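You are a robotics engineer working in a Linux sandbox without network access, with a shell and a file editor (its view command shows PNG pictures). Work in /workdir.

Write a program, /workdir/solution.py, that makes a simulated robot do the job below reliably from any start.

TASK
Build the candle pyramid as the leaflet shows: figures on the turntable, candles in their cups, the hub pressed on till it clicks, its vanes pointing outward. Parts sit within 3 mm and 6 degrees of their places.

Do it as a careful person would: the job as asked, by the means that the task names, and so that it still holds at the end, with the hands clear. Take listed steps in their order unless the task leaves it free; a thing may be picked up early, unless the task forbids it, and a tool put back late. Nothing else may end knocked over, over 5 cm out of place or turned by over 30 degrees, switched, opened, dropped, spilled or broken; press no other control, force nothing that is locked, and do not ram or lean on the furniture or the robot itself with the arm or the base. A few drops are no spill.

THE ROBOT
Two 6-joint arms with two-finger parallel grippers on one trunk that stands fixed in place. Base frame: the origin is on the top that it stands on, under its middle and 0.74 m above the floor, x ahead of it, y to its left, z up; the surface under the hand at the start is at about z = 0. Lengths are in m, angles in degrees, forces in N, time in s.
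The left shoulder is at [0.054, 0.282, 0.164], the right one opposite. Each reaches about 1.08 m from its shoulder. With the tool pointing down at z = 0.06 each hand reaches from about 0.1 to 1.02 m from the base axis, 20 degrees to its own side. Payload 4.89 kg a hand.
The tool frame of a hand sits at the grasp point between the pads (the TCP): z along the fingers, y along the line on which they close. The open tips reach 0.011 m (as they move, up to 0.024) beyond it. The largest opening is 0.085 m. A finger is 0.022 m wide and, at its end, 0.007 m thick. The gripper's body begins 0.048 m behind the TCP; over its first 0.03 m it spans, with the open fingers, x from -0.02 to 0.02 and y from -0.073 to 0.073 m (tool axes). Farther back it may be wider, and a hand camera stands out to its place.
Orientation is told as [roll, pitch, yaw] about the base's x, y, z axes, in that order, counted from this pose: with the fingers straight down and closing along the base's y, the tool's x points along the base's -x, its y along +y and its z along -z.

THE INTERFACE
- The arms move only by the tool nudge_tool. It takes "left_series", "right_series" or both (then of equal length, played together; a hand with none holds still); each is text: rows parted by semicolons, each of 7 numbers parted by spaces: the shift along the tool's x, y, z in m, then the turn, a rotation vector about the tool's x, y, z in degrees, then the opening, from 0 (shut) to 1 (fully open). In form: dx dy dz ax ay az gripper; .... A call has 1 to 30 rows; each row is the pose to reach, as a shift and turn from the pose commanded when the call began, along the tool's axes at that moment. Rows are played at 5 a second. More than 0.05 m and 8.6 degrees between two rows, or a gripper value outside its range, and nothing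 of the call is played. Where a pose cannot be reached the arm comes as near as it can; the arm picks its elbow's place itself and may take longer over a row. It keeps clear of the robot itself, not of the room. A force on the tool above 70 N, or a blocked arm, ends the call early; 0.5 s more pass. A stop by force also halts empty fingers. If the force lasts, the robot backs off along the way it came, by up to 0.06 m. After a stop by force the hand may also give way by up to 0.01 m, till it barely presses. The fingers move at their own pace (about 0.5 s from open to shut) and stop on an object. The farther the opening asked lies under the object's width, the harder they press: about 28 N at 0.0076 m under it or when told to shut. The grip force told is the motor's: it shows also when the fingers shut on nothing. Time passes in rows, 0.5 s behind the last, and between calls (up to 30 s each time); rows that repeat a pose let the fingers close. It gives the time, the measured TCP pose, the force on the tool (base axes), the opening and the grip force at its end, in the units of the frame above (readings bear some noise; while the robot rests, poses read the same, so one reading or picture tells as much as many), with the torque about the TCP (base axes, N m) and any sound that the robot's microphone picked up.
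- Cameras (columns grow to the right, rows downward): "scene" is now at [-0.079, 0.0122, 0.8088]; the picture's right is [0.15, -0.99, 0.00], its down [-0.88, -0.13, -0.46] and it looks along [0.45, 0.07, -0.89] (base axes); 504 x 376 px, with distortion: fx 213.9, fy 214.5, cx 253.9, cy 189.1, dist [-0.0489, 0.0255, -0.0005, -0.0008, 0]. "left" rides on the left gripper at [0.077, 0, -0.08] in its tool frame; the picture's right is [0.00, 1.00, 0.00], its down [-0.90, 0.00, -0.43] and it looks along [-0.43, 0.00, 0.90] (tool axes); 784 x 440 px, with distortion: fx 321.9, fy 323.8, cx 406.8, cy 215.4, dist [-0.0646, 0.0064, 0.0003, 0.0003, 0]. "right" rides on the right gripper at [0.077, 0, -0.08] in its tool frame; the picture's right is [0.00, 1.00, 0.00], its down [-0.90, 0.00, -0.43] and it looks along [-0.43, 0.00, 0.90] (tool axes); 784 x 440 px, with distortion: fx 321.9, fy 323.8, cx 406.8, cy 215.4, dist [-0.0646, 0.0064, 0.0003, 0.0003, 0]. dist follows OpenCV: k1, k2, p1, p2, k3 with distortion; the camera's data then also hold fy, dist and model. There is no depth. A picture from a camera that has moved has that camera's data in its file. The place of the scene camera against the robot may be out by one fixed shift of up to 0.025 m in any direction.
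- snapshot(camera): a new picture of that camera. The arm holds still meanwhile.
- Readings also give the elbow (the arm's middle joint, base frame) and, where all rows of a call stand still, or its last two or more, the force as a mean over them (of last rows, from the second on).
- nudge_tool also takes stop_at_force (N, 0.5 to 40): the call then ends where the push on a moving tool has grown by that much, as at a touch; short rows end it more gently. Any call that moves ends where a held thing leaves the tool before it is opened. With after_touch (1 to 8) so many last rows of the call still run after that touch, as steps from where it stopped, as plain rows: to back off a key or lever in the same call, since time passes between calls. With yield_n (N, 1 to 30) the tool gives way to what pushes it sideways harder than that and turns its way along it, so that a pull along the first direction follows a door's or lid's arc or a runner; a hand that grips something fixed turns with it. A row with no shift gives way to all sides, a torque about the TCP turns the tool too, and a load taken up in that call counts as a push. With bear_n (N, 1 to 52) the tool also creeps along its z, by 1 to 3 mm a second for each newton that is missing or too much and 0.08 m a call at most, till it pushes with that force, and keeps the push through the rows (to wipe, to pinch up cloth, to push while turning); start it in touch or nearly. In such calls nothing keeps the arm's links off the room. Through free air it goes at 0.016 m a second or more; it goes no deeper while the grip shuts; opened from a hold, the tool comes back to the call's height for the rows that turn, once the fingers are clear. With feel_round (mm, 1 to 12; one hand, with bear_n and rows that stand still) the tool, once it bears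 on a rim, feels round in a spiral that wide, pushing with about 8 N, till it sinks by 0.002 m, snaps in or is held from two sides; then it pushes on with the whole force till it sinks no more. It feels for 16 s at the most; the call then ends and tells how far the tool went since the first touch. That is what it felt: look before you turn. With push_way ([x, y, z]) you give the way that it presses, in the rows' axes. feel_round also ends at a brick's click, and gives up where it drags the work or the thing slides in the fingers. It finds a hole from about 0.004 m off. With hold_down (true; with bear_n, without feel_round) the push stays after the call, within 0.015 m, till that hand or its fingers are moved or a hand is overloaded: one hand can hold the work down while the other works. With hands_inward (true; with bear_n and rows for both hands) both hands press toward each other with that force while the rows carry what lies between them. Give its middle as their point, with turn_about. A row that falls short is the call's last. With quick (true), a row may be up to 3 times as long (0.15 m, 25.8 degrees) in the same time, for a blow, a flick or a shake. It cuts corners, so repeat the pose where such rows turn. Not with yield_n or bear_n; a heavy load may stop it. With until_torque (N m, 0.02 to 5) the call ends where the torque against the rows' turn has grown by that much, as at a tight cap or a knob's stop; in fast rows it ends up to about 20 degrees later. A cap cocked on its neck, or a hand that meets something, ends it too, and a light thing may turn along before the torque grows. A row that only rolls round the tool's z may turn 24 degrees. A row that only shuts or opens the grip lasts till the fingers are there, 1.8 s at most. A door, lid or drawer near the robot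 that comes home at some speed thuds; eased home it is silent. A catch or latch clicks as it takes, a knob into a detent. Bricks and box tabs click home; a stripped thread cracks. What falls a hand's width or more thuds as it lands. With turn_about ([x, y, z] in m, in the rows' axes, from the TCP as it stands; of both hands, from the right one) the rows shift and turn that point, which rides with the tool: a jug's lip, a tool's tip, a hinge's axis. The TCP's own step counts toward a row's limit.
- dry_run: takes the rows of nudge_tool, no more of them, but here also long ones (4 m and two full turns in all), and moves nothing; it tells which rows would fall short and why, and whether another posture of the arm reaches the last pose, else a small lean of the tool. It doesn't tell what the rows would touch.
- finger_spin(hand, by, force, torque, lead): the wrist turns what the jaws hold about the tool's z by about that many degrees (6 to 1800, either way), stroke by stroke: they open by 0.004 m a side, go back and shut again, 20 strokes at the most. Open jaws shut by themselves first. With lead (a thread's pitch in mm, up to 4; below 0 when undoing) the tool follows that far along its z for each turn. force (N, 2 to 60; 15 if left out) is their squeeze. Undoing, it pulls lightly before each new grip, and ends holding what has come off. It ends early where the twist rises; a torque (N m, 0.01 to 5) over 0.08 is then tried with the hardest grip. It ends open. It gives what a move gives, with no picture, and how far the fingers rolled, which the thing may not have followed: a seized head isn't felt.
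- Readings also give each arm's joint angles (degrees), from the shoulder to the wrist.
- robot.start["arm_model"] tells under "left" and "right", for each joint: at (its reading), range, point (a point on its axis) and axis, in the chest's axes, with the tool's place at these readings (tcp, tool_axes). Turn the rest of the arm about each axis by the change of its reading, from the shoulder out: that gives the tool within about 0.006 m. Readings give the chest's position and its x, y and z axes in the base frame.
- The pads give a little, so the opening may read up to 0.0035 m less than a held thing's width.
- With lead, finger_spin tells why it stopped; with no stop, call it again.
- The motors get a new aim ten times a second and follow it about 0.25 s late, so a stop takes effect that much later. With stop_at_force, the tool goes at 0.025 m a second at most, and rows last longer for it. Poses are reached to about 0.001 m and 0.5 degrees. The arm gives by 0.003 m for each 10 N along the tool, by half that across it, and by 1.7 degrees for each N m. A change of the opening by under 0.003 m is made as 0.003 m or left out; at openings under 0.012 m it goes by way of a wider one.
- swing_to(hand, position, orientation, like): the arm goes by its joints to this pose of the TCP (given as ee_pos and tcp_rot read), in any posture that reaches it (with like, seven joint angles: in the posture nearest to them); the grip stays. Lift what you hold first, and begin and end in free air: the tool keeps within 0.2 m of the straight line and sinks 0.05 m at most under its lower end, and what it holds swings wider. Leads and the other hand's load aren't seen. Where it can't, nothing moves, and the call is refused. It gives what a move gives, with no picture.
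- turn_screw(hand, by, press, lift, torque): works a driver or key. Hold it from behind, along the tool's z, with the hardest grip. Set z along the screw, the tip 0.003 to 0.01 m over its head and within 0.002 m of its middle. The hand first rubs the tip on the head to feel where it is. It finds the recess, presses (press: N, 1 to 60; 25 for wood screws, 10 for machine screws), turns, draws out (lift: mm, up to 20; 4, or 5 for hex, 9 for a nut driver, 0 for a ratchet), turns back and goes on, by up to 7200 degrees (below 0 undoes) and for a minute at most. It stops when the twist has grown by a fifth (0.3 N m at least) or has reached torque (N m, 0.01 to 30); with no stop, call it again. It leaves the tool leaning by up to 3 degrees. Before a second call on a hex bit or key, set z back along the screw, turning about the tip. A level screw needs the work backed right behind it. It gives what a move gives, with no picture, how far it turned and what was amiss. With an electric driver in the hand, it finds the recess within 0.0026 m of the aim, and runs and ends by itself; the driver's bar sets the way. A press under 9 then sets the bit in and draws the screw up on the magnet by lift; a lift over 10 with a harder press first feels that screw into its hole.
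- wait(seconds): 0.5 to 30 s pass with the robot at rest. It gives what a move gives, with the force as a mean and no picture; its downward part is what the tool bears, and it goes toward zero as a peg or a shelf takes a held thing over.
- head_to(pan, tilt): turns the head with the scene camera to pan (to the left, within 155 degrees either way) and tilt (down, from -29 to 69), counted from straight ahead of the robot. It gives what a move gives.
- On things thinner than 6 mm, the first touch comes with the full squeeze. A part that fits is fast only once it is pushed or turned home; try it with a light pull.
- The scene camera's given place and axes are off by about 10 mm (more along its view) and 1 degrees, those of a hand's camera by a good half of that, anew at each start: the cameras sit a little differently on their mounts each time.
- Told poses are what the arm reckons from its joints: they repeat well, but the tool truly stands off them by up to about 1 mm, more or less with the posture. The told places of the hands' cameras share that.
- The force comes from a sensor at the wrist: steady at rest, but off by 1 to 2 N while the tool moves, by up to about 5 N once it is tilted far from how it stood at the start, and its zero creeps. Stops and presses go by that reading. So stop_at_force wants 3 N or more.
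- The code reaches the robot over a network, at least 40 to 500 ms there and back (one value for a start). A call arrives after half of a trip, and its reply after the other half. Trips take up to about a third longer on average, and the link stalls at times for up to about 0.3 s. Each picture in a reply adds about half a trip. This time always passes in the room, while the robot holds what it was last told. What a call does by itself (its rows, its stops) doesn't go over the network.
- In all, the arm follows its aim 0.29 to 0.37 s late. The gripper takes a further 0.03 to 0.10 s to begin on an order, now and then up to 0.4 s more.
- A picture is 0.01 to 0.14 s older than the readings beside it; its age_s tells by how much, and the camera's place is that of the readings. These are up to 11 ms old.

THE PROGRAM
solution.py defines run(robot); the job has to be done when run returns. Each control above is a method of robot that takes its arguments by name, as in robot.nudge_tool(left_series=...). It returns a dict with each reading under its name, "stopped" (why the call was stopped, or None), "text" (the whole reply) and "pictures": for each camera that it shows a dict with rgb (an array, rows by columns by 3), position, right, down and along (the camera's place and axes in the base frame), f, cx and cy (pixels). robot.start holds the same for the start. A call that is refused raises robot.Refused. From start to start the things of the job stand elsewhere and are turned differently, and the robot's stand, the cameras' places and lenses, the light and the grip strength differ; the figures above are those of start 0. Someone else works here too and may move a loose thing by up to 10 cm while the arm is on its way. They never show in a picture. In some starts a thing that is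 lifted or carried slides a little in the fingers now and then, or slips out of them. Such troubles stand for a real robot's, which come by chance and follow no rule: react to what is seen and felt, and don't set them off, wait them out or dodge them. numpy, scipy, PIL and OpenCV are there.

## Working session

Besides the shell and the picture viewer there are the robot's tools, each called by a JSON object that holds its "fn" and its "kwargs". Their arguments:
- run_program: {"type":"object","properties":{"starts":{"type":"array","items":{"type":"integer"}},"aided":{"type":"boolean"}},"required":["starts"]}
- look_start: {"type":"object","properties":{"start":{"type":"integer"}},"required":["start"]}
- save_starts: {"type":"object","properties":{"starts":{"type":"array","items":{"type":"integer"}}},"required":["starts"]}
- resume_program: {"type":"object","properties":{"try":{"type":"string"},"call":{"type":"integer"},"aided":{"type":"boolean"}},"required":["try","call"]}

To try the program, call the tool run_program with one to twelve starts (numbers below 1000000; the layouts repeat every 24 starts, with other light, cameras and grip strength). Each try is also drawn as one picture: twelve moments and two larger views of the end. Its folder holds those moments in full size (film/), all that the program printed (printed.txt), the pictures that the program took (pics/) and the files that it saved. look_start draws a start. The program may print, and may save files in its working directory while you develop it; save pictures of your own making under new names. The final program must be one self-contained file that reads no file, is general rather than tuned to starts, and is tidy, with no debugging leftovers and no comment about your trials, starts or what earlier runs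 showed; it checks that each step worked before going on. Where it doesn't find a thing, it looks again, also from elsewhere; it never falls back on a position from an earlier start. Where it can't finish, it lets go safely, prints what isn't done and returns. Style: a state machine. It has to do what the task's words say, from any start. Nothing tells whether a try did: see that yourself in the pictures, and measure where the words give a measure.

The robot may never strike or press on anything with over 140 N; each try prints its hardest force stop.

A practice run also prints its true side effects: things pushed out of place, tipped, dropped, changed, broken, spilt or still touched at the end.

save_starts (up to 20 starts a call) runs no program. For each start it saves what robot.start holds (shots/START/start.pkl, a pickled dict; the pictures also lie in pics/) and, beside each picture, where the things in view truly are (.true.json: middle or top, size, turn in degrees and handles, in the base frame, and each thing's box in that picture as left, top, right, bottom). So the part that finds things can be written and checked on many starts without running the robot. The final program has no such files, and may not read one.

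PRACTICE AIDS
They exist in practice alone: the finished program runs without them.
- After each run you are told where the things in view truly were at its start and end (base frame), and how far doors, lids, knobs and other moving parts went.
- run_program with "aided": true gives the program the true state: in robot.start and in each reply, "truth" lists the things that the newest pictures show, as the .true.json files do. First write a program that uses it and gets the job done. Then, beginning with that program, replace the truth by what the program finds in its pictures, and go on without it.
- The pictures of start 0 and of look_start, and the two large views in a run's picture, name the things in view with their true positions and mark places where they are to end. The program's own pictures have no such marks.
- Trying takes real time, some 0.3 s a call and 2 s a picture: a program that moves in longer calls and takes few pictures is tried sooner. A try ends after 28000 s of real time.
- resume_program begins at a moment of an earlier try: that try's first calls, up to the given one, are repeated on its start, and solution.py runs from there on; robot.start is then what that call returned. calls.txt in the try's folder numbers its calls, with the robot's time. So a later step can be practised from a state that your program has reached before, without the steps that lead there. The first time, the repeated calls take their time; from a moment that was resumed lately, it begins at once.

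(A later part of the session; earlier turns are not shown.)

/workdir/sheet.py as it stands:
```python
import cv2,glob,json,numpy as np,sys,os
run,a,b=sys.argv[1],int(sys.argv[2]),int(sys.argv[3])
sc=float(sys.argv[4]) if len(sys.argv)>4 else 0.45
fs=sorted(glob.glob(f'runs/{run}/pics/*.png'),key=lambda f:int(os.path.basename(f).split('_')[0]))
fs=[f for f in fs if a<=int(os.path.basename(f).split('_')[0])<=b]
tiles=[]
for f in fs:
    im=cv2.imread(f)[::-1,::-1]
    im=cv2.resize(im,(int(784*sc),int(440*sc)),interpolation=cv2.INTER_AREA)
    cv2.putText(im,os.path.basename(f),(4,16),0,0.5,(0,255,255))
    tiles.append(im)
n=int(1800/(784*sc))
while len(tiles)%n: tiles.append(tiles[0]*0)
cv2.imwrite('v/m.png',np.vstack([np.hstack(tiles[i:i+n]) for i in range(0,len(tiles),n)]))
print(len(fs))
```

{"fn": "run_program", "kwargs": {"starts": [200,201,202,204,205,208,213,216,217,218,219,220]}}

```text
start 200: the program ran to its end; ended at 1535 s after 647 calls; force stops 0; side effects: none; picture: runs/045_start200/film.png
truly, at the start (base frame, m): pyramid base middle [0.306, 0.019, 0.017], turned -90.0 degrees; turntable middle [0.051, 0.163, 0.1], turned -50.0 degrees; turned post middle [0.439, 0.401, 0.093], turned -97.0 degrees; turned post middle [0.433, 0.356, 0.093], turned -97.0 degrees; small candle middle [0.427, 0.31, 0.044], turned -97.0 degrees; small candle middle [0.422, 0.264, 0.044], turned -97.0 degrees; small candle middle [0.416, 0.219, 0.044], turned -97.0 degrees; small candle middle [0.41, 0.173, 0.044], turned -97.0 degrees; crossbar middle [0.24, -0.417, 0.006], turned -20.0 degrees; fan vane middle [0.19, -0.123, 0.018], turned 4.0 degrees; fan vane middle [0.195, -0.185, 0.018], turned 5.0 degrees; fan vane middle [0.2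, -0.247, 0.018], turned 5.0 degrees; fan vane middle [0.45, -0.184, 0.018], turned -37.0 degrees; fan vane middle [0.413, -0.234, 0.018], turned -37.0 degrees; fan vane middle [0.376, -0.283, 0.018], turned -36.0 degrees; fan hub middle [0.506, -0.391, 0.012], turned -129.0 degrees
truly, at the end (base frame, m): pyramid base middle [0.306, 0.019, 0.017], turned -91.0 degrees; turntable middle [0.306, 0.019, 0.116], turned 90.0 degrees; turned fir middle [0.339, 0.019, 0.071], turned -25.0 degrees; snowman middle [0.273, 0.019, 0.066], turned -90.0 degrees; turned post middle [0.305, -0.053, 0.101], turned -154.0 degrees; turned post middle [0.306, 0.091, 0.101], turned 68.0 degrees; small candle middle [0.25, -0.036, 0.052], turned -53.0 degrees; small candle middle [0.36, -0.037, 0.052], turned 80.0 degrees; small candle middle [0.361, 0.073, 0.052], turned 57.0 degrees; small candle middle [0.251, 0.074, 0.052], turned 171.0 degrees; crossbar middle [0.305, 0.019, 0.176], turned -91.0 degrees; fan vane middle [0.248, -0.014, 0.229], turned -150.0 degrees; fan vane middle [0.363, 0.053, 0.228], turned 30.0 degrees; fan vane middle [0.306, -0.047, 0.229], turned -90.0 degrees; fan vane middle [0.364, -0.014, 0.229], turned -30.0 degrees; fan vane middle [0.248, 0.052, 0.229], turned 150.0 degrees
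The pyramid is built.

start 201: the program ran to its end; ended at 1483 s after 671 calls; force stops 0; side effects: none; picture: runs/045_start201/film.png
truly, at the start (base frame, m): pyramid base middle [0.314, -0.073, 0.017], turned -98.0 degrees; turned fir middle [0.128, 0.228, 0.028], turned 59.0 degrees; snowman middle [0.456, 0.17, 0.023], turned -178.0 degrees; turned post middle [0.398, 0.346, 0.093], turned -90.0 degrees; turned post middle [0.398, 0.3, 0.093], turned -90.0 degrees; small candle middle [0.398, 0.254, 0.044], turned -90.0 degrees; small candle middle [0.397, 0.208, 0.044], turned -90.0 degrees; small candle middle [0.397, 0.162, 0.044], turned -90.0 degrees; small candle middle [0.396, 0.116, 0.044], turned -90.0 degrees; crossbar middle [0.343, -0.53, 0.006], turned 31.0 degrees; fan vane middle [0.29, -0.222, 0.018], turned 0.0 degrees; fan vane middle [0.29, -0.284, 0.018], turned 0.0 degrees; fan vane middle [0.29, -0.347, 0.018], turned 0.0 degrees; fan vane middle [0.508, -0.253, 0.018], turned -17.0 degrees; fan vane middle [0.49, -0.313, 0.018], turned -17.0 degrees; fan vane middle [0.473, -0.372, 0.018], turned -17.0 degrees
truly, at the end (base frame, m): pyramid base middle [0.316, -0.073, 0.017], turned -98.0 degrees; turntable middle [0.316, -0.073, 0.116], turned 83.0 degrees; turned fir middle [0.283, -0.069, 0.071], turned -39.0 degrees; snowman middle [0.349, -0.077, 0.066], turned 80.0 degrees; turned post middle [0.325, -0.002, 0.101], turned 38.0 degrees; turned post middle [0.307, -0.145, 0.101], turned 140.0 degrees; small candle middle [0.269, -0.012, 0.052], turned 63.0 degrees; small candle middle [0.378, -0.026, 0.052], turned 140.0 degrees; small candle middle [0.254, -0.121, 0.052], turned -52.0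 degrees; small candle middle [0.363, -0.135, 0.052], turned 84.0 degrees; crossbar middle [0.316, -0.073, 0.176], turned -97.0 degrees; fan vane middle [0.254, -0.099, 0.228], turned -157.0 degrees; fan vane middle [0.369, -0.113, 0.229], turned -37.0 degrees; fan vane middle [0.262, -0.033, 0.228], turned 143.0 degrees; fan vane middle [0.307, -0.139, 0.229], turned -97.0 degrees; fan vane middle [0.324, -0.007, 0.228], turned 83.0 degrees
GRIP: the fir does not come away
The pyramid is built.

start 202: the program ran to its end; ended at 1804 s after 750 calls; force stops 0; side effects: none; picture: runs/045_start202/film.png
truly, at the start (base frame, m): pyramid base middle [0.275, -0.065, 0.017], turned -90.0 degrees; turntable middle [0.117, 0.209, 0.1], turned 80.0 degrees; snowman middle [0.099, -0.095, 0.023], turned -180.0 degrees; turned post middle [0.371, 0.341, 0.093], turned -96.0 degrees; turned post middle [0.366, 0.295, 0.093], turned -96.0 degrees; small candle middle [0.361, 0.249, 0.044], turned -96.0 degrees; small candle middle [0.356, 0.203, 0.044], turned -96.0 degrees; small candle middle [0.351, 0.158, 0.044], turned -96.0 degrees; small candle middle [0.346, 0.112, 0.044], turned -96.0 degrees; crossbar middle [0.411, -0.446, 0.006], turned 62.0 degrees; fan vane middle [0.224, -0.264, 0.018], turned 7.0 degrees; fan vane middle [0.232, -0.326, 0.018], turned 7.0 degrees; fan vane middle [0.24, -0.387, 0.018], turned 7.0 degrees; fan vane middle [0.498, -0.183, 0.018], turned 1.0 degrees; fan vane middle [0.5, -0.245, 0.018], turned 1.0 degrees; fan vane middle [0.502, -0.307, 0.018], turned 1.0 degrees
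truly, at the end (base frame, m): pyramid base middle [0.275, -0.065, 0.017], turned -90.0 degrees; turntable middle [0.275, -0.065, 0.116], turned 91.0 degrees; turned fir middle [0.242, -0.065, 0.071], turned -116.0 degrees; snowman middle [0.308, -0.065, 0.066], turned 89.0 degrees; turned post middle [0.275, 0.007, 0.101], turned 43.0 degrees; turned post middle [0.275, -0.137, 0.101], turned 122.0 degrees; small candle middle [0.33, -0.01, 0.052], turned -16.0 degrees; small candle middle [0.22, -0.01, 0.052], turned -16.0 degrees; small candle middle [0.22, -0.12, 0.052], turned -13.0 degrees; small candle middle [0.33, -0.121, 0.052], turned 156.0 degrees; crossbar middle [0.275, -0.065, 0.176], turned 90.0 degrees; fan vane middle [0.275, -0.131, 0.229], turned -90.0 degrees; fan vane middle [0.333, -0.097, 0.229], turned -30.0 degrees; fan vane middle [0.274, 0.002, 0.228], turned 90.0 degrees; fan vane middle [0.332, -0.031, 0.228], turned 30.0 degrees; fan vane middle [0.217, -0.098, 0.229], turned -150.0 degrees
GRIP: the turntable is not where it was
The pyramid is built.

start 204: the program ran to its end; ended at 1646 s after 665 calls; force stops 0; side effects: none; picture: runs/045_start204/film.png
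truly, at the start (base frame, m): pyramid base middle [0.302, -0.059, 0.017], turned -100.0 degrees; turntable middle [0.22, 0.142, 0.108], turned -123.0 degrees; turned fir middle [0.31, 0.263, 0.028], turned 8.0 degrees; snowman middle [0.268, 0.416, 0.023], turned -83.0 degrees; turned post middle [0.408, 0.338, 0.093], turned -91.0 degrees; turned post middle [0.407, 0.292, 0.093], turned -91.0 degrees; small candle middle [0.406, 0.246, 0.044], turned -91.0 degrees; small candle middle [0.405, 0.2, 0.044], turned -91.0 degrees; small candle middle [0.405, 0.154, 0.044], turned -91.0 degrees; small candle middle [0.404, 0.108, 0.044], turned -91.0 degrees; fan vane middle [0.292, -0.21, 0.018], turned 1.0 degrees; fan vane middle [0.294, -0.272, 0.018], turned 2.0 degrees; fan vane middle [0.296, -0.334, 0.018], turned 2.0 degrees; fan vane middle [0.456, -0.261, 0.018], turned 16.0 degrees; fan vane middle [0.474, -0.32, 0.018], turned 16.0 degrees; fan vane middle [0.492, -0.379, 0.018], turned 16.0 degrees
truly, at the end (base frame, m): pyramid base middle [0.302, -0.059, 0.017], turned -100.0 degrees; turntable middle [0.303, -0.059, 0.116], turned 79.0 degrees; turned fir middle [0.335, -0.065, 0.071], turned 107.0 degrees; snowman middle [0.27, -0.053, 0.066], turned -100.0 degrees; turned post middle [0.315, 0.012, 0.101], turned 28.0 degrees; turned post middle [0.29, -0.13, 0.101], turned -78.0 degrees; small candle middle [0.347, -0.123, 0.052], turned 85.0 degrees; small candle middle [0.366, -0.014, 0.052], turned 53.0 degrees; small candle middle [0.258, 0.004, 0.052], turned -10.0 degrees; small candle middle [0.239, -0.104, 0.052], turned -82.0 degrees; crossbar middle [0.303, -0.059, 0.176], turned -100.0 degrees; fan vane middle [0.24, -0.082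, 0.229], turned -160.0 degrees; fan vane middle [0.354, -0.102, 0.228], turned -40.0 degrees; fan vane middle [0.252, -0.016, 0.229], turned 140.0 degrees; fan vane middle [0.291, -0.125, 0.229], turned -100.0 degrees; fan vane middle [0.315, 0.006, 0.229], turned 80.0 degrees
The pyramid is built.

start 205: the program ran to its end; ended at 1798 s after 672 calls; force stops 0; side effects: none; picture: runs/045_start205/film.png
truly, at the start (base frame, m): pyramid base middle [0.335, 0.022, 0.017], turned -85.0 degrees; turntable middle [0.051, 0.18, 0.093], turned -97.0 degrees; turned fir middle [0.461, 0.169, 0.028], turned -164.0 degrees; snowman middle [0.166, 0.335, 0.023], turned 124.0 degrees; turned post middle [0.38, 0.412, 0.093], turned -97.0 degrees; turned post middle [0.374, 0.367, 0.093], turned -97.0 degrees; small candle middle [0.369, 0.321, 0.044], turned -97.0 degrees; small candle middle [0.363, 0.275, 0.044], turned -97.0 degrees; small candle middle [0.358, 0.23, 0.044], turned -97.0 degrees; small candle middle [0.353, 0.184, 0.044], turned -97.0 degrees; crossbar middle [0.456, -0.317, 0.006], turned -1.0 degrees; fan vane middle [0.29, -0.123, 0.018], turned 0.0 degrees; fan vane middle [0.29, -0.185, 0.018], turned 0.0 degrees; fan vane middle [0.29, -0.247, 0.018], turned 0.0 degrees; fan vane middle [0.475, -0.121, 0.018], turned 1.0 degrees; fan vane middle [0.477, -0.183, 0.018], turned 1.0 degrees
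truly, at the end (base frame, m): pyramid base middle [0.335, 0.022, 0.017], turned -85.0 degrees; turntable middle [0.335, 0.022, 0.116], turned 94.0 degrees; turned fir middle [0.368, 0.024, 0.071], turned 0.0 degrees; snowman middle [0.302, 0.02, 0.066], turned -84.0 degrees; turned post middle [0.329, 0.094, 0.101], turned 174.0 degrees; turned post middle [0.341, -0.05, 0.101], turned -155.0 degrees; small candle middle [0.385, 0.082, 0.052], turned 166.0 degrees; small candle middle [0.395, -0.028, 0.052], turned 50.0 degrees; small candle middle [0.285, -0.038, 0.052], turned -116.0 degrees; small candle middle [0.276, 0.072, 0.052], turned -2.0 degrees; crossbar middle [0.335, 0.022, 0.176], turned 95.0 degrees; fan vane middle [0.34, -0.044, 0.229], turned -86.0 degrees; fan vane middle [0.39, 0.06, 0.228], turned 34.0 degrees; fan vane middle [0.28, -0.015, 0.229], turned -146.0 degrees; fan vane middle [0.275, 0.052, 0.229], turned 154.0 degrees; fan vane middle [0.395, -0.006, 0.229], turned -26.0 degrees
The pyramid is built.

start 208: the program ran to its end; ended at 1612 s after 652 calls; force stops 0; side effects: none; picture: runs/045_start208/film.png
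truly, at the start (base frame, m): pyramid base middle [0.39, 0.048, 0.017], turned -86.0 degrees; turntable middle [0.229, 0.369, 0.093], turned -23.0 degrees; turned fir middle [0.308, 0.445, 0.028], turned -106.0 degrees; snowman middle [0.13, 0.149, 0.023], turned 116.0 degrees; turned post middle [0.396, 0.429, 0.093], turned -83.0 degrees; turned post middle [0.402, 0.383, 0.093], turned -83.0 degrees; small candle middle [0.408, 0.338, 0.044], turned -83.0 degrees; small candle middle [0.414, 0.292, 0.044], turned -83.0 degrees; small candle middle [0.42, 0.246, 0.044], turned -83.0 degrees; small candle middle [0.426, 0.201, 0.044], turned -83.0 degrees; crossbar middle [0.476, -0.401, 0.006], turned 52.0 degrees; fan vane middle [0.216, -0.091, 0.018], turned -1.0 degrees; fan vane middle [0.215, -0.153, 0.018], turned -1.0 degrees; fan vane middle [0.215, -0.215, 0.018], turned -1.0 degrees; fan vane middle [0.411, -0.107, 0.018], turned 18.0 degrees; fan vane middle [0.43, -0.166, 0.018], turned 18.0 degrees
truly, at the end (base frame, m): pyramid base middle [0.39, 0.048, 0.017], turned -86.0 degrees; turntable middle [0.39, 0.048, 0.116], turned 94.0 degrees; turned fir middle [0.423, 0.051, 0.071], turned 156.0 degrees; snowman middle [0.357, 0.046, 0.066], turned -87.0 degrees; turned post middle [0.395, -0.023, 0.101], turned -148.0 degrees; turned post middle [0.385, 0.12, 0.101], turned -162.0 degrees; small candle middle [0.448, -0.003, 0.052], turned 99.0 degrees; small candle middle [0.338, -0.01, 0.052], turned -120.0 degrees; small candle middle [0.331, 0.099, 0.052], turned -16.0 degrees; small candle middle [0.441, 0.107, 0.052], turned 178.0 degrees; crossbar middle [0.39, 0.048, 0.176], turned -86.0 degrees; fan vane middle [0.45, 0.02, 0.228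], turned -26.0 degrees; fan vane middle [0.386, 0.115, 0.228], turned 94.0 degrees; fan vane middle [0.33, 0.078, 0.229], turned 154.0 degrees; fan vane middle [0.335, 0.011, 0.229], turned -146.0 degrees; fan vane middle [0.395, -0.018, 0.229], turned -86.0 degrees
The pyramid is built.

start 213: the program ran to its end; ended at 1590 s after 648 calls; force stops 0; side effects: none; picture: runs/045_start213/film.png
truly, at the start (base frame, m): pyramid base middle [0.266, -0.006, 0.017], turned -104.0 degrees; turntable middle [0.045, 0.162, 0.1], turned -162.0 degrees; turned fir middle [0.244, 0.315, 0.028], turned -180.0 degrees; snowman middle [0.115, 0.047, 0.023], turned -3.0 degrees; turned post middle [0.362, 0.402, 0.093], turned -81.0 degrees; turned post middle [0.369, 0.356, 0.093], turned -81.0 degrees; small candle middle [0.376, 0.311, 0.044], turned -81.0 degrees; small candle middle [0.383, 0.265, 0.044], turned -81.0 degrees; small candle middle [0.39, 0.22, 0.044], turned -81.0 degrees; small candle middle [0.397, 0.174, 0.044], turned -81.0 degrees; crossbar middle [0.481, -0.426, 0.006], turned 19.0 degrees; fan vane middle [0.204, -0.174, 0.018], turned -1.0 degrees; fan vane middle [0.203, -0.236, 0.018], turned -1.0 degrees; fan vane middle [0.202, -0.298, 0.018], turned -1.0 degrees; fan vane middle [0.456, -0.175, 0.018], turned -10.0 degrees; fan vane middle [0.446, -0.236, 0.018], turned -10.0 degrees
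truly, at the end (base frame, m): pyramid base middle [0.267, -0.006, 0.017], turned -104.0 degrees; turntable middle [0.267, -0.006, 0.116], turned -103.0 degrees; turned fir middle [0.235, 0.001, 0.071], turned 104.0 degrees; snowman middle [0.299, -0.014, 0.066], turned 77.0 degrees; turned post middle [0.284, 0.064, 0.101], turned 27.0 degrees; turned post middle [0.25, -0.076, 0.101], turned -80.0 degrees; small candle middle [0.226, 0.06, 0.052], turned -18.0 degrees; small candle middle [0.201, -0.047, 0.052], turned -23.0 degrees; small candle middle [0.308, -0.073, 0.052], turned 92.0 degrees; small candle middle [0.334, 0.034, 0.052], turned 38.0 degrees; crossbar middle [0.267, -0.006, 0.176], turned 76.0 degrees; fan vane middle [0.33, 0.013, 0.229], turned 17.0 degrees; fan vane middle [0.282, 0.058, 0.229], turned 77.0 degrees; fan vane middle [0.203, -0.026, 0.228], turned -163.0 degrees; fan vane middle [0.315, -0.052, 0.229], turned -43.0 degrees; fan vane middle [0.218, 0.039, 0.228], turned 137.0 degrees
The pyramid is built.

start 216: the program ran to its end; ended at 1400 s after 646 calls; force stops 0; side effects: none; picture: runs/045_start216/film.png
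truly, at the start (base frame, m): pyramid base middle [0.281, 0.045, 0.017], turned 10.0 degrees; turntable middle [0.26, 0.225, 0.108], turned -90.0 degrees; turned fir middle [0.176, 0.497, 0.028], turned 179.0 degrees; snowman middle [0.236, 0.323, 0.023], turned -175.0 degrees; turned post middle [0.391, 0.431, 0.093], turned -74.0 degrees; turned post middle [0.403, 0.387, 0.093], turned -74.0 degrees; small candle middle [0.415, 0.343, 0.044], turned -74.0 degrees; small candle middle [0.428, 0.298, 0.044], turned -74.0 degrees; small candle middle [0.44, 0.254, 0.044], turned -74.0 degrees; small candle middle [0.452, 0.21, 0.044], turned -74.0 degrees; crossbar middle [0.353, -0.367, 0.006], turned -53.0 degrees; fan vane middle [0.256, -0.165, 0.018], turned -28.0 degrees; fan vane middle [0.228, -0.22, 0.018], turned -28.0 degrees; fan vane middle [0.199, -0.275, 0.018], turned -28.0 degrees; fan vane middle [0.542, -0.095, 0.018], turned -22.0 degrees; fan vane middle [0.519, -0.152, 0.018], turned -22.0 degrees
truly, at the end (base frame, m): pyramid base middle [0.281, 0.045, 0.017], turned 10.0 degrees; turntable middle [0.281, 0.044, 0.116], turned -170.0 degrees; turned fir middle [0.276, 0.077, 0.071], turned -58.0 degrees; snowman middle [0.286, 0.012, 0.066], turned 10.0 degrees; turned post middle [0.352, 0.057, 0.101], turned -48.0 degrees; turned post middle [0.21, 0.032, 0.101], turned -106.0 degrees; small candle middle [0.217, 0.089, 0.052], turned -120.0 degrees; small candle middle [0.236, -0.019, 0.052], turned -14.0 degrees; small candle middle [0.344, -0.001, 0.052], turned -8.0 degrees; small candle middle [0.326, 0.108, 0.052], turned 87.0 degrees; crossbar middle [0.281, 0.044, 0.176], turned 10.0 degrees; fan vane middle [0.258, -0.018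, 0.229], turned -111.0 degrees; fan vane middle [0.238, 0.096, 0.228], turned 129.0 degrees; fan vane middle [0.215, 0.034, 0.228], turned -170.0 degrees; fan vane middle [0.347, 0.056, 0.229], turned 10.0 degrees; fan vane middle [0.323, -0.007, 0.229], turned -51.0 degrees
The pyramid is built.

start 217: the program ran to its end; ended at 1756 s after 780 calls; force stops 0; side effects: none; picture: runs/045_start217/film.png
truly, at the start (base frame, m): pyramid base middle [0.332, -0.075, 0.017], turned 88.0 degrees; turntable middle [0.209, 0.253, 0.1], turned -124.0 degrees; turned fir middle [0.488, 0.359, 0.028], turned -98.0 degrees; snowman middle [0.371, 0.422, 0.023], turned -89.0 degrees; turned post middle [0.405, 0.315, 0.093], turned -88.0 degrees; turned post middle [0.407, 0.269, 0.093], turned -88.0 degrees; small candle middle [0.409, 0.223, 0.044], turned -88.0 degrees; small candle middle [0.411, 0.177, 0.044], turned -88.0 degrees; small candle middle [0.412, 0.131, 0.044], turned -88.0 degrees; small candle middle [0.414, 0.085, 0.044], turned -88.0 degrees; crossbar middle [0.427, -0.472, 0.006], turned -169.0 degrees; fan vane middle [0.278, -0.265, 0.018], turned -15.0 degrees; fan vane middle [0.263, -0.325, 0.018], turned -15.0 degrees; fan vane middle [0.247, -0.385, 0.018], turned -15.0 degrees; fan vane middle [0.443, -0.227, 0.018], turned 2.0 degrees; fan vane middle [0.446, -0.289, 0.018], turned 2.0 degrees
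truly, at the end (base frame, m): pyramid base middle [0.332, -0.075, 0.017], turned 88.0 degrees; turntable middle [0.332, -0.075, 0.116], turned -92.0 degrees; turned fir middle [0.365, -0.076, 0.071], turned -53.0 degrees; snowman middle [0.299, -0.073, 0.066], turned -92.0 degrees; turned post middle [0.335, -0.003, 0.101], turned 50.0 degrees; turned post middle [0.329, -0.147, 0.101], turned -131.0 degrees; small candle middle [0.28, -0.017, 0.052], turned -67.0 degrees; small candle middle [0.385, -0.132, 0.052], turned 47.0 degrees; small candle middle [0.389, -0.022, 0.052], turned -138.0 degrees; small candle middle [0.275, -0.128, 0.052], turned -85.0 degrees; crossbar middle [0.332, -0.075, 0.176], turned -92.0 degrees; fan vane middle [0.336, -0.008, 0.229], turned 87.0 degrees; fan vane middle [0.273, -0.105, 0.229], turned -153.0 degrees; fan vane middle [0.276, -0.038, 0.229], turned 147.0 degrees; fan vane middle [0.388, -0.111, 0.229], turned -33.0 degrees; fan vane middle [0.329, -0.141, 0.229], turned -93.0 degrees
GRIP: the hub is not where it was
The pyramid is built.

start 218: the program ran to its end; ended at 1618 s after 665 calls; force stops 0; side effects: none; picture: runs/045_start218/film.png
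truly, at the start (base frame, m): pyramid base middle [0.372, 0.018, 0.017], turned -90.0 degrees; turntable middle [0.053, 0.127, 0.093], turned -106.0 degrees; turned fir middle [0.579, 0.401, 0.028], turned 117.0 degrees; snowman middle [0.234, 0.344, 0.023], turned 82.0 degrees; turned post middle [0.379, 0.454, 0.093], turned -86.0 degrees; turned post middle [0.382, 0.408, 0.093], turned -86.0 degrees; small candle middle [0.385, 0.362, 0.044], turned -86.0 degrees; small candle middle [0.389, 0.316, 0.044], turned -86.0 degrees; small candle middle [0.392, 0.27, 0.044], turned -86.0 degrees; small candle middle [0.395, 0.224, 0.044], turned -86.0 degrees; crossbar middle [0.436, -0.387, 0.006], turned 38.0 degrees; fan vane middle [0.182, -0.079, 0.018], turned 7.0 degrees; fan vane middle [0.19, -0.141, 0.018], turned 7.0 degrees; fan vane middle [0.198, -0.202, 0.018], turned 7.0 degrees; fan vane middle [0.462, -0.144, 0.018], turned -1.0 degrees; fan vane middle [0.461, -0.206, 0.018], turned -1.0 degrees
truly, at the end (base frame, m): pyramid base middle [0.372, 0.018, 0.017], turned -90.0 degrees; turntable middle [0.371, 0.018, 0.116], turned -90.0 degrees; turned fir middle [0.404, 0.018, 0.071], turned -16.0 degrees; snowman middle [0.339, 0.018, 0.065], turned -90.0 degrees; turned post middle [0.371, 0.089, 0.101], turned 172.0 degrees; turned post middle [0.372, -0.054, 0.101], turned -155.0 degrees; small candle middle [0.317, -0.038, 0.052], turned -136.0 degrees; small candle middle [0.427, 0.073, 0.052], turned 0.0 degrees; small candle middle [0.427, -0.038, 0.052], turned 98.0 degrees; small candle middle [0.316, 0.072, 0.052], turned -114.0 degrees; crossbar middle [0.372, 0.017, 0.176], turned 90.0 degrees; fan vane middle [0.314, 0.051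, 0.228], turned 150.0 degrees; fan vane middle [0.313, -0.015, 0.229], turned -150.0 degrees; fan vane middle [0.372, 0.084, 0.228], turned 90.0 degrees; fan vane middle [0.429, 0.051, 0.229], turned 30.0 degrees; fan vane middle [0.371, -0.049, 0.229], turned -90.0 degrees
The pyramid is built.

start 219: the program ran to its end; ended at 1759 s after 650 calls; force stops 0; side effects: none; picture: runs/045_start219/film.png
truly, at the start (base frame, m): pyramid base middle [0.283, -0.073, 0.017], turned -85.0 degrees; turntable middle [0.17, 0.122, 0.108], turned -94.0 degrees; turned fir middle [0.258, 0.262, 0.028], turned -136.0 degrees; snowman middle [0.358, 0.402, 0.023], turned -41.0 degrees; turned post middle [0.378, 0.307, 0.093], turned -79.0 degrees; turned post middle [0.387, 0.262, 0.093], turned -79.0 degrees; small candle middle [0.396, 0.217, 0.044], turned -79.0 degrees; small candle middle [0.405, 0.172, 0.044], turned -79.0 degrees; small candle middle [0.414, 0.127, 0.044], turned -79.0 degrees; small candle middle [0.423, 0.082, 0.044], turned -79.0 degrees; crossbar middle [0.35, -0.572, 0.006], turned 155.0 degrees; fan vane middle [0.279, -0.251, 0.018], turned -20.0 degrees; fan vane middle [0.258, -0.31, 0.018], turned -20.0 degrees; fan vane middle [0.237, -0.368, 0.018], turned -20.0 degrees; fan vane middle [0.526, -0.22, 0.018], turned 7.0 degrees; fan vane middle [0.534, -0.281, 0.018], turned 7.0 degrees
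truly, at the end (base frame, m): pyramid base middle [0.283, -0.073, 0.017], turned -85.0 degrees; turntable middle [0.283, -0.072, 0.116], turned 96.0 degrees; turned fir middle [0.251, -0.076, 0.071], turned 131.0 degrees; snowman middle [0.316, -0.069, 0.066], turned 96.0 degrees; turned post middle [0.277, -0.001, 0.101], turned 26.0 degrees; turned post middle [0.289, -0.144, 0.101], turned -112.0 degrees; small candle middle [0.224, -0.022, 0.052], turned -53.0 degrees; small candle middle [0.333, -0.013, 0.052], turned 143.0 degrees; small candle middle [0.233, -0.132, 0.052], turned -41.0 degrees; small candle middle [0.342, -0.123, 0.052], turned 126.0 degrees; crossbar middle [0.283, -0.073, 0.176], turned 95.0 degrees; fan vane middle [0.228, -0.111, 0.228], turned -144.0 degrees; fan vane middle [0.337, -0.033, 0.229], turned 36.0 degrees; fan vane middle [0.276, -0.006, 0.228], turned 96.0 degrees; fan vane middle [0.343, -0.1, 0.229], turned -24.0 degrees; fan vane middle [0.222, -0.045, 0.228], turned 156.0 degrees
The pyramid is built.

start 220: the program ran to its end; ended at 2050 s after 896 calls; force stops 0; side effects: none; picture: runs/045_start220/film.png
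truly, at the start (base frame, m): pyramid base middle [0.305, -0.067, 0.017], turned -83.0 degrees; turntable middle [0.105, 0.2, 0.093], turned -89.0 degrees; turned fir middle [0.187, 0.074, 0.028], turned -74.0 degrees; snowman middle [0.129, 0.028, 0.023], turned 176.0 degrees; turned post middle [0.296, 0.338, 0.093], turned -82.0 degrees; turned post middle [0.303, 0.293, 0.093], turned -82.0 degrees; small candle middle [0.309, 0.247, 0.044], turned -82.0 degrees; small candle middle [0.316, 0.202, 0.044], turned -82.0 degrees; small candle middle [0.322, 0.156, 0.044], turned -82.0 degrees; small candle middle [0.329, 0.11, 0.044], turned -82.0 degrees; crossbar middle [0.376, -0.502, 0.006], turned -62.0 degrees; fan vane middle [0.121, -0.184, 0.018], turned 18.0 degrees; fan vane middle [0.14, -0.243, 0.018], turned 18.0 degrees; fan vane middle [0.16, -0.302, 0.018], turned 18.0 degrees; fan vane middle [0.42, -0.25, 0.018], turned -1.0 degrees; fan vane middle [0.42, -0.312, 0.018], turned -1.0 degrees
truly, at the end (base frame, m): pyramid base middle [0.305, -0.067, 0.017], turned -83.0 degrees; turntable middle [0.305, -0.067, 0.116], turned -83.0 degrees; turned fir middle [0.338, -0.063, 0.071], turned 57.0 degrees; snowman middle [0.272, -0.071, 0.066], turned -83.0 degrees; turned post middle [0.296, 0.004, 0.101], turned 21.0 degrees; turned post middle [0.314, -0.139, 0.101], turned -130.0 degrees; small candle middle [0.353, -0.006, 0.052], turned -17.0 degrees; small candle middle [0.243, -0.02, 0.052], turned -12.0 degrees; small candle middle [0.258, -0.129, 0.052], turned 20.0 degrees; small candle middle [0.367, -0.115, 0.052], turned 173.0 degrees; crossbar middle [0.305, -0.067, 0.176], turned -83.0 degrees; fan vane middle [0.367, -0.093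, 0.228], turned -23.0 degrees; fan vane middle [0.252, -0.108, 0.229], turned -143.0 degrees; fan vane middle [0.358, -0.027, 0.229], turned 37.0 degrees; fan vane middle [0.314, -0.134, 0.228], turned -83.0 degrees; fan vane middle [0.244, -0.042, 0.229], turned 157.0 degrees
BACK_OUT: the vane does not go in
CARRY: there is no way to the seat
CARRY: there is no way to the seat
GRIP: the vane does not come away
GRIP: the vane is not where it was
The pyramid is built.
```

```bash
cd /workdir && python - <<'E'
import cv2,glob,numpy as np,os
T=[]
for s in (200,201,202,204,205,208,213,216,217,218,219,220):
    fs=sorted(glob.glob(f'runs/045_start{s}/pics/*.png'),key=lambda f:int(os.path.basename(f).split('_')[0]))
    im=cv2.imread(fs[-2])[::-1,::-1][20:380,190:560].copy(); cv2.putText(im,str(s),(4,16),0,0.5,(0,255,255)); T.append(im)
cv2.imwrite('v/a.png',np.vstack([np.hstack(T[i:i+4]) for i in (0,4,8)]))
E
python sheet.py 045_start220 540 860 0.25; cp v/m.png v/b.png; python sheet.py 045_start201 160 235 0.3; cp v/m.png v/c.png
```

```text
100
20
```

View /workdir/v/a.png

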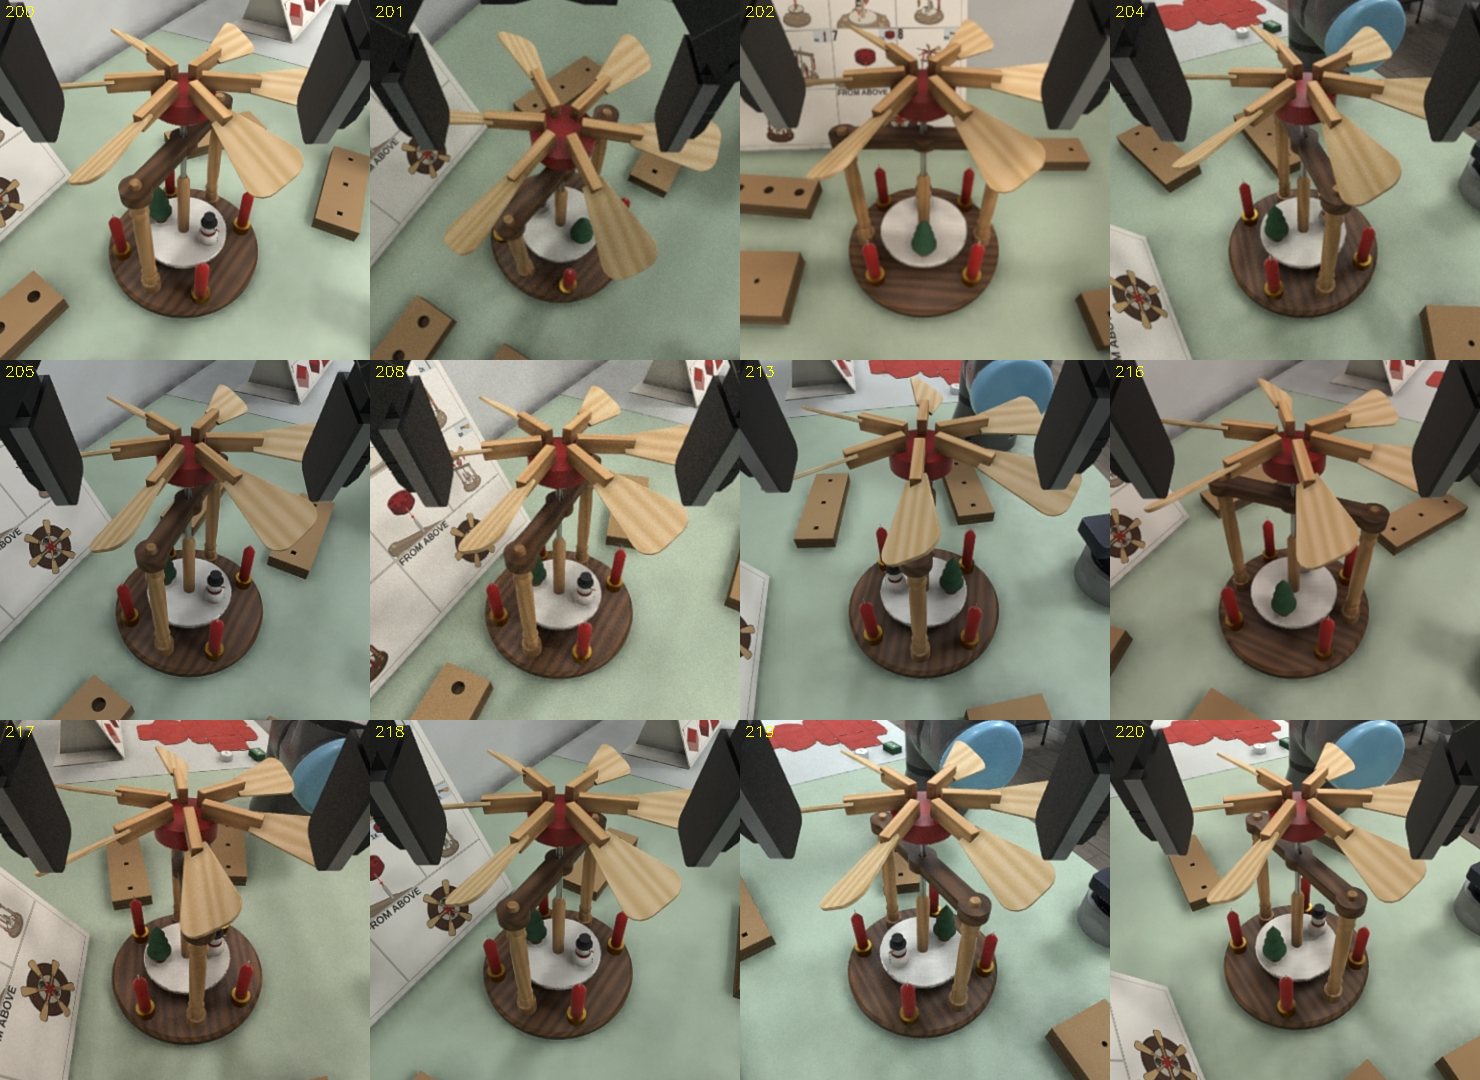

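View /workdir/v/b.png

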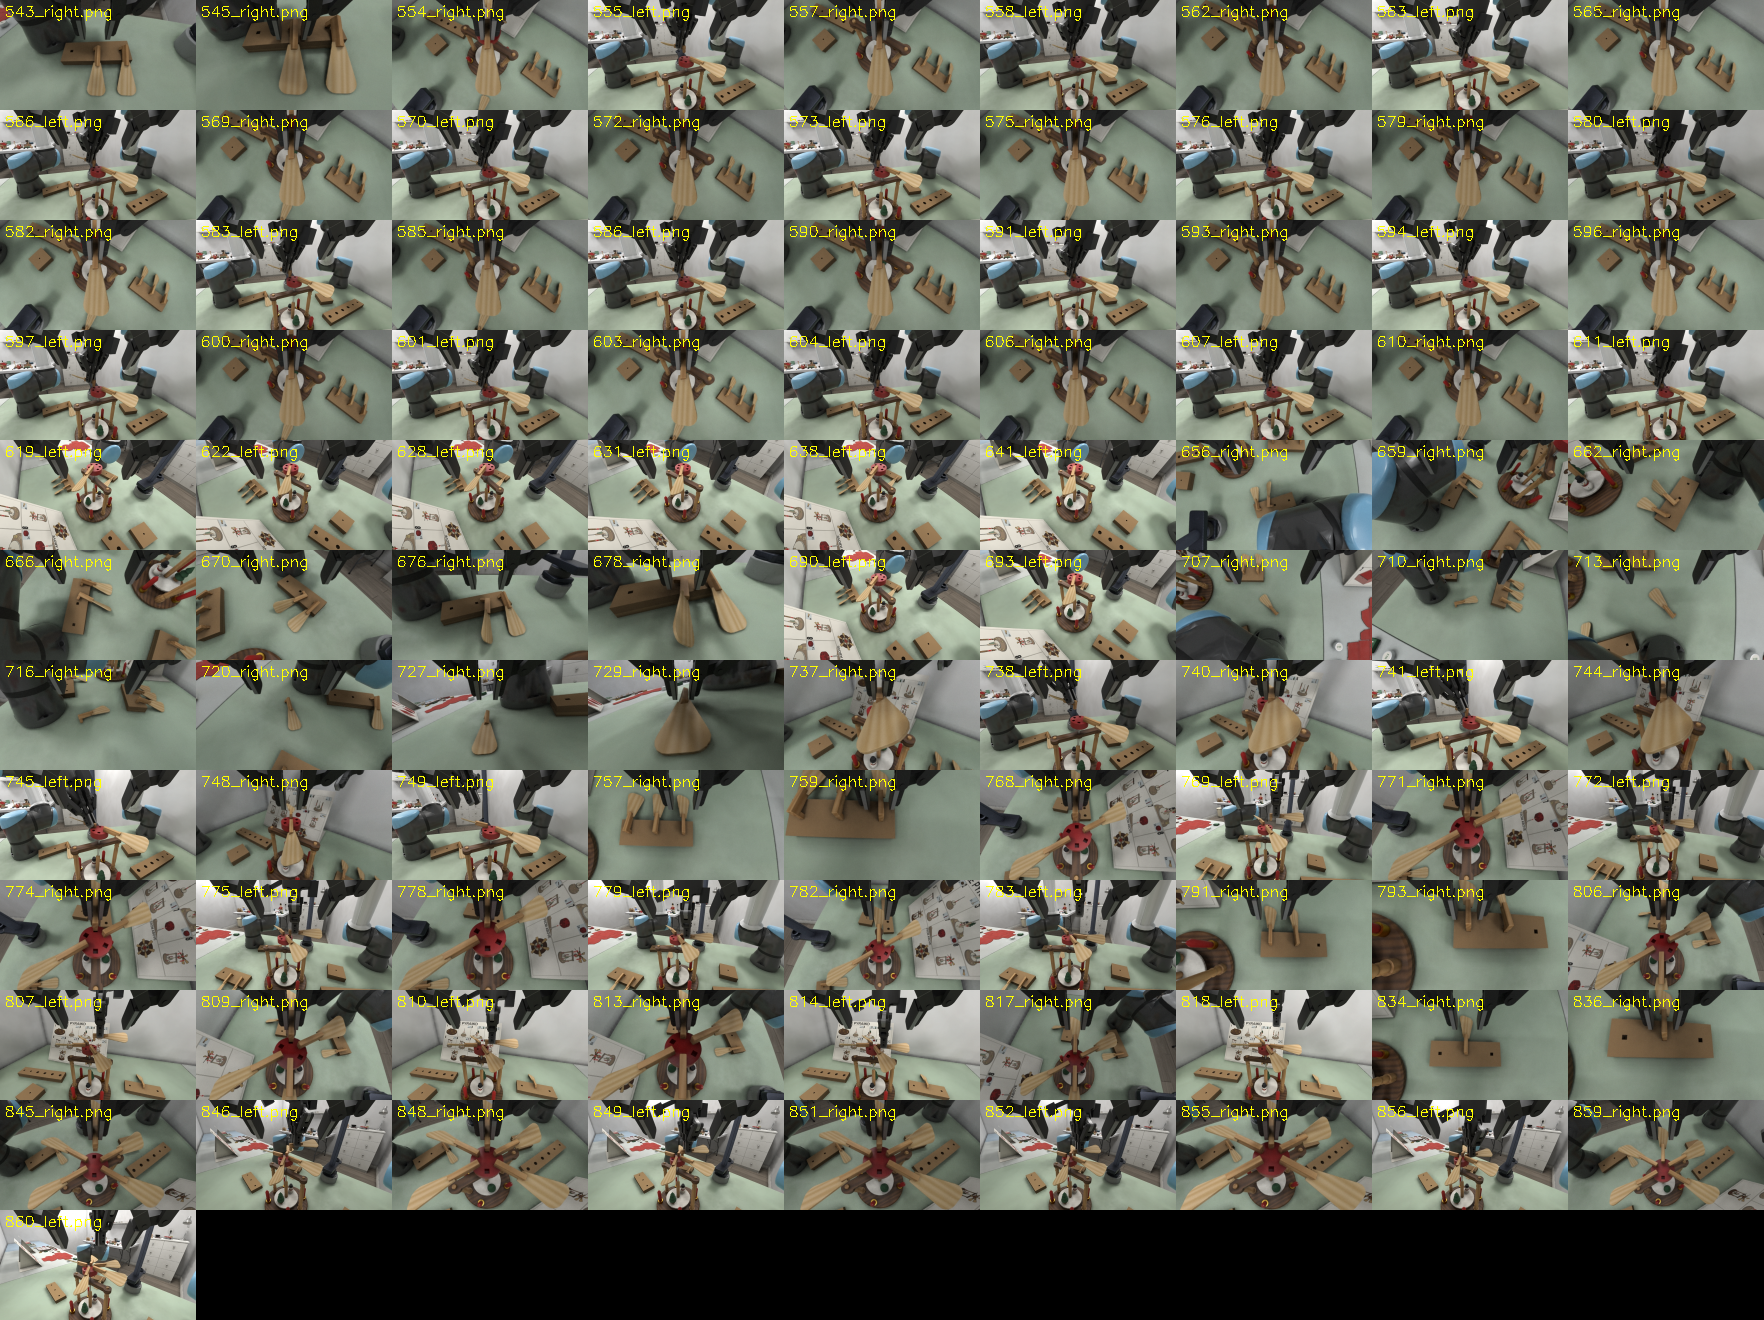

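View /workdir/v/c.png

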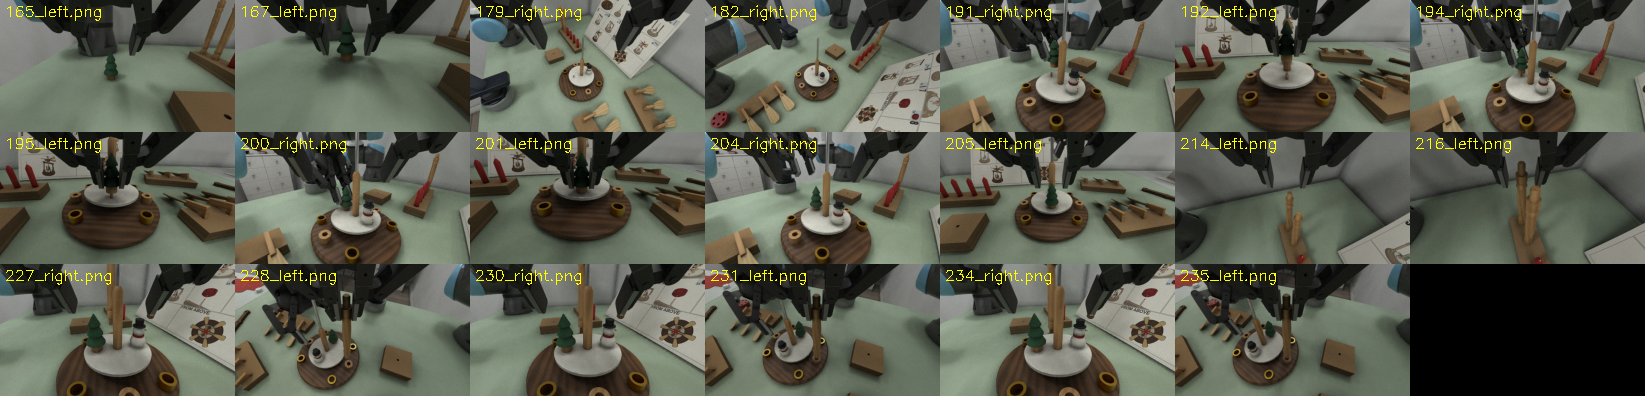

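```bash
cd /workdir && cmp solution.py final_045.py && cmp solution.py runs/045_start220/solution.py && echo "tested file is in place"; grep -n -E "^import|^from" solution.py; grep -n -i -E "open\(|pickle|harness|truth|imwrite|/workdir" solution.py
```

```text
tested file is in place
5:from the side; the part is lined up in both views, lowered by touch and checked.
8:import bisect
9:import collections
10:import copy
11:import enum
12:import functools
13:import itertools
15:import cv2
16:import numpy as np
17:from scipy.spatial import ConvexHull, cKDTree
18:from scipy.spatial.transform import Rotation
```

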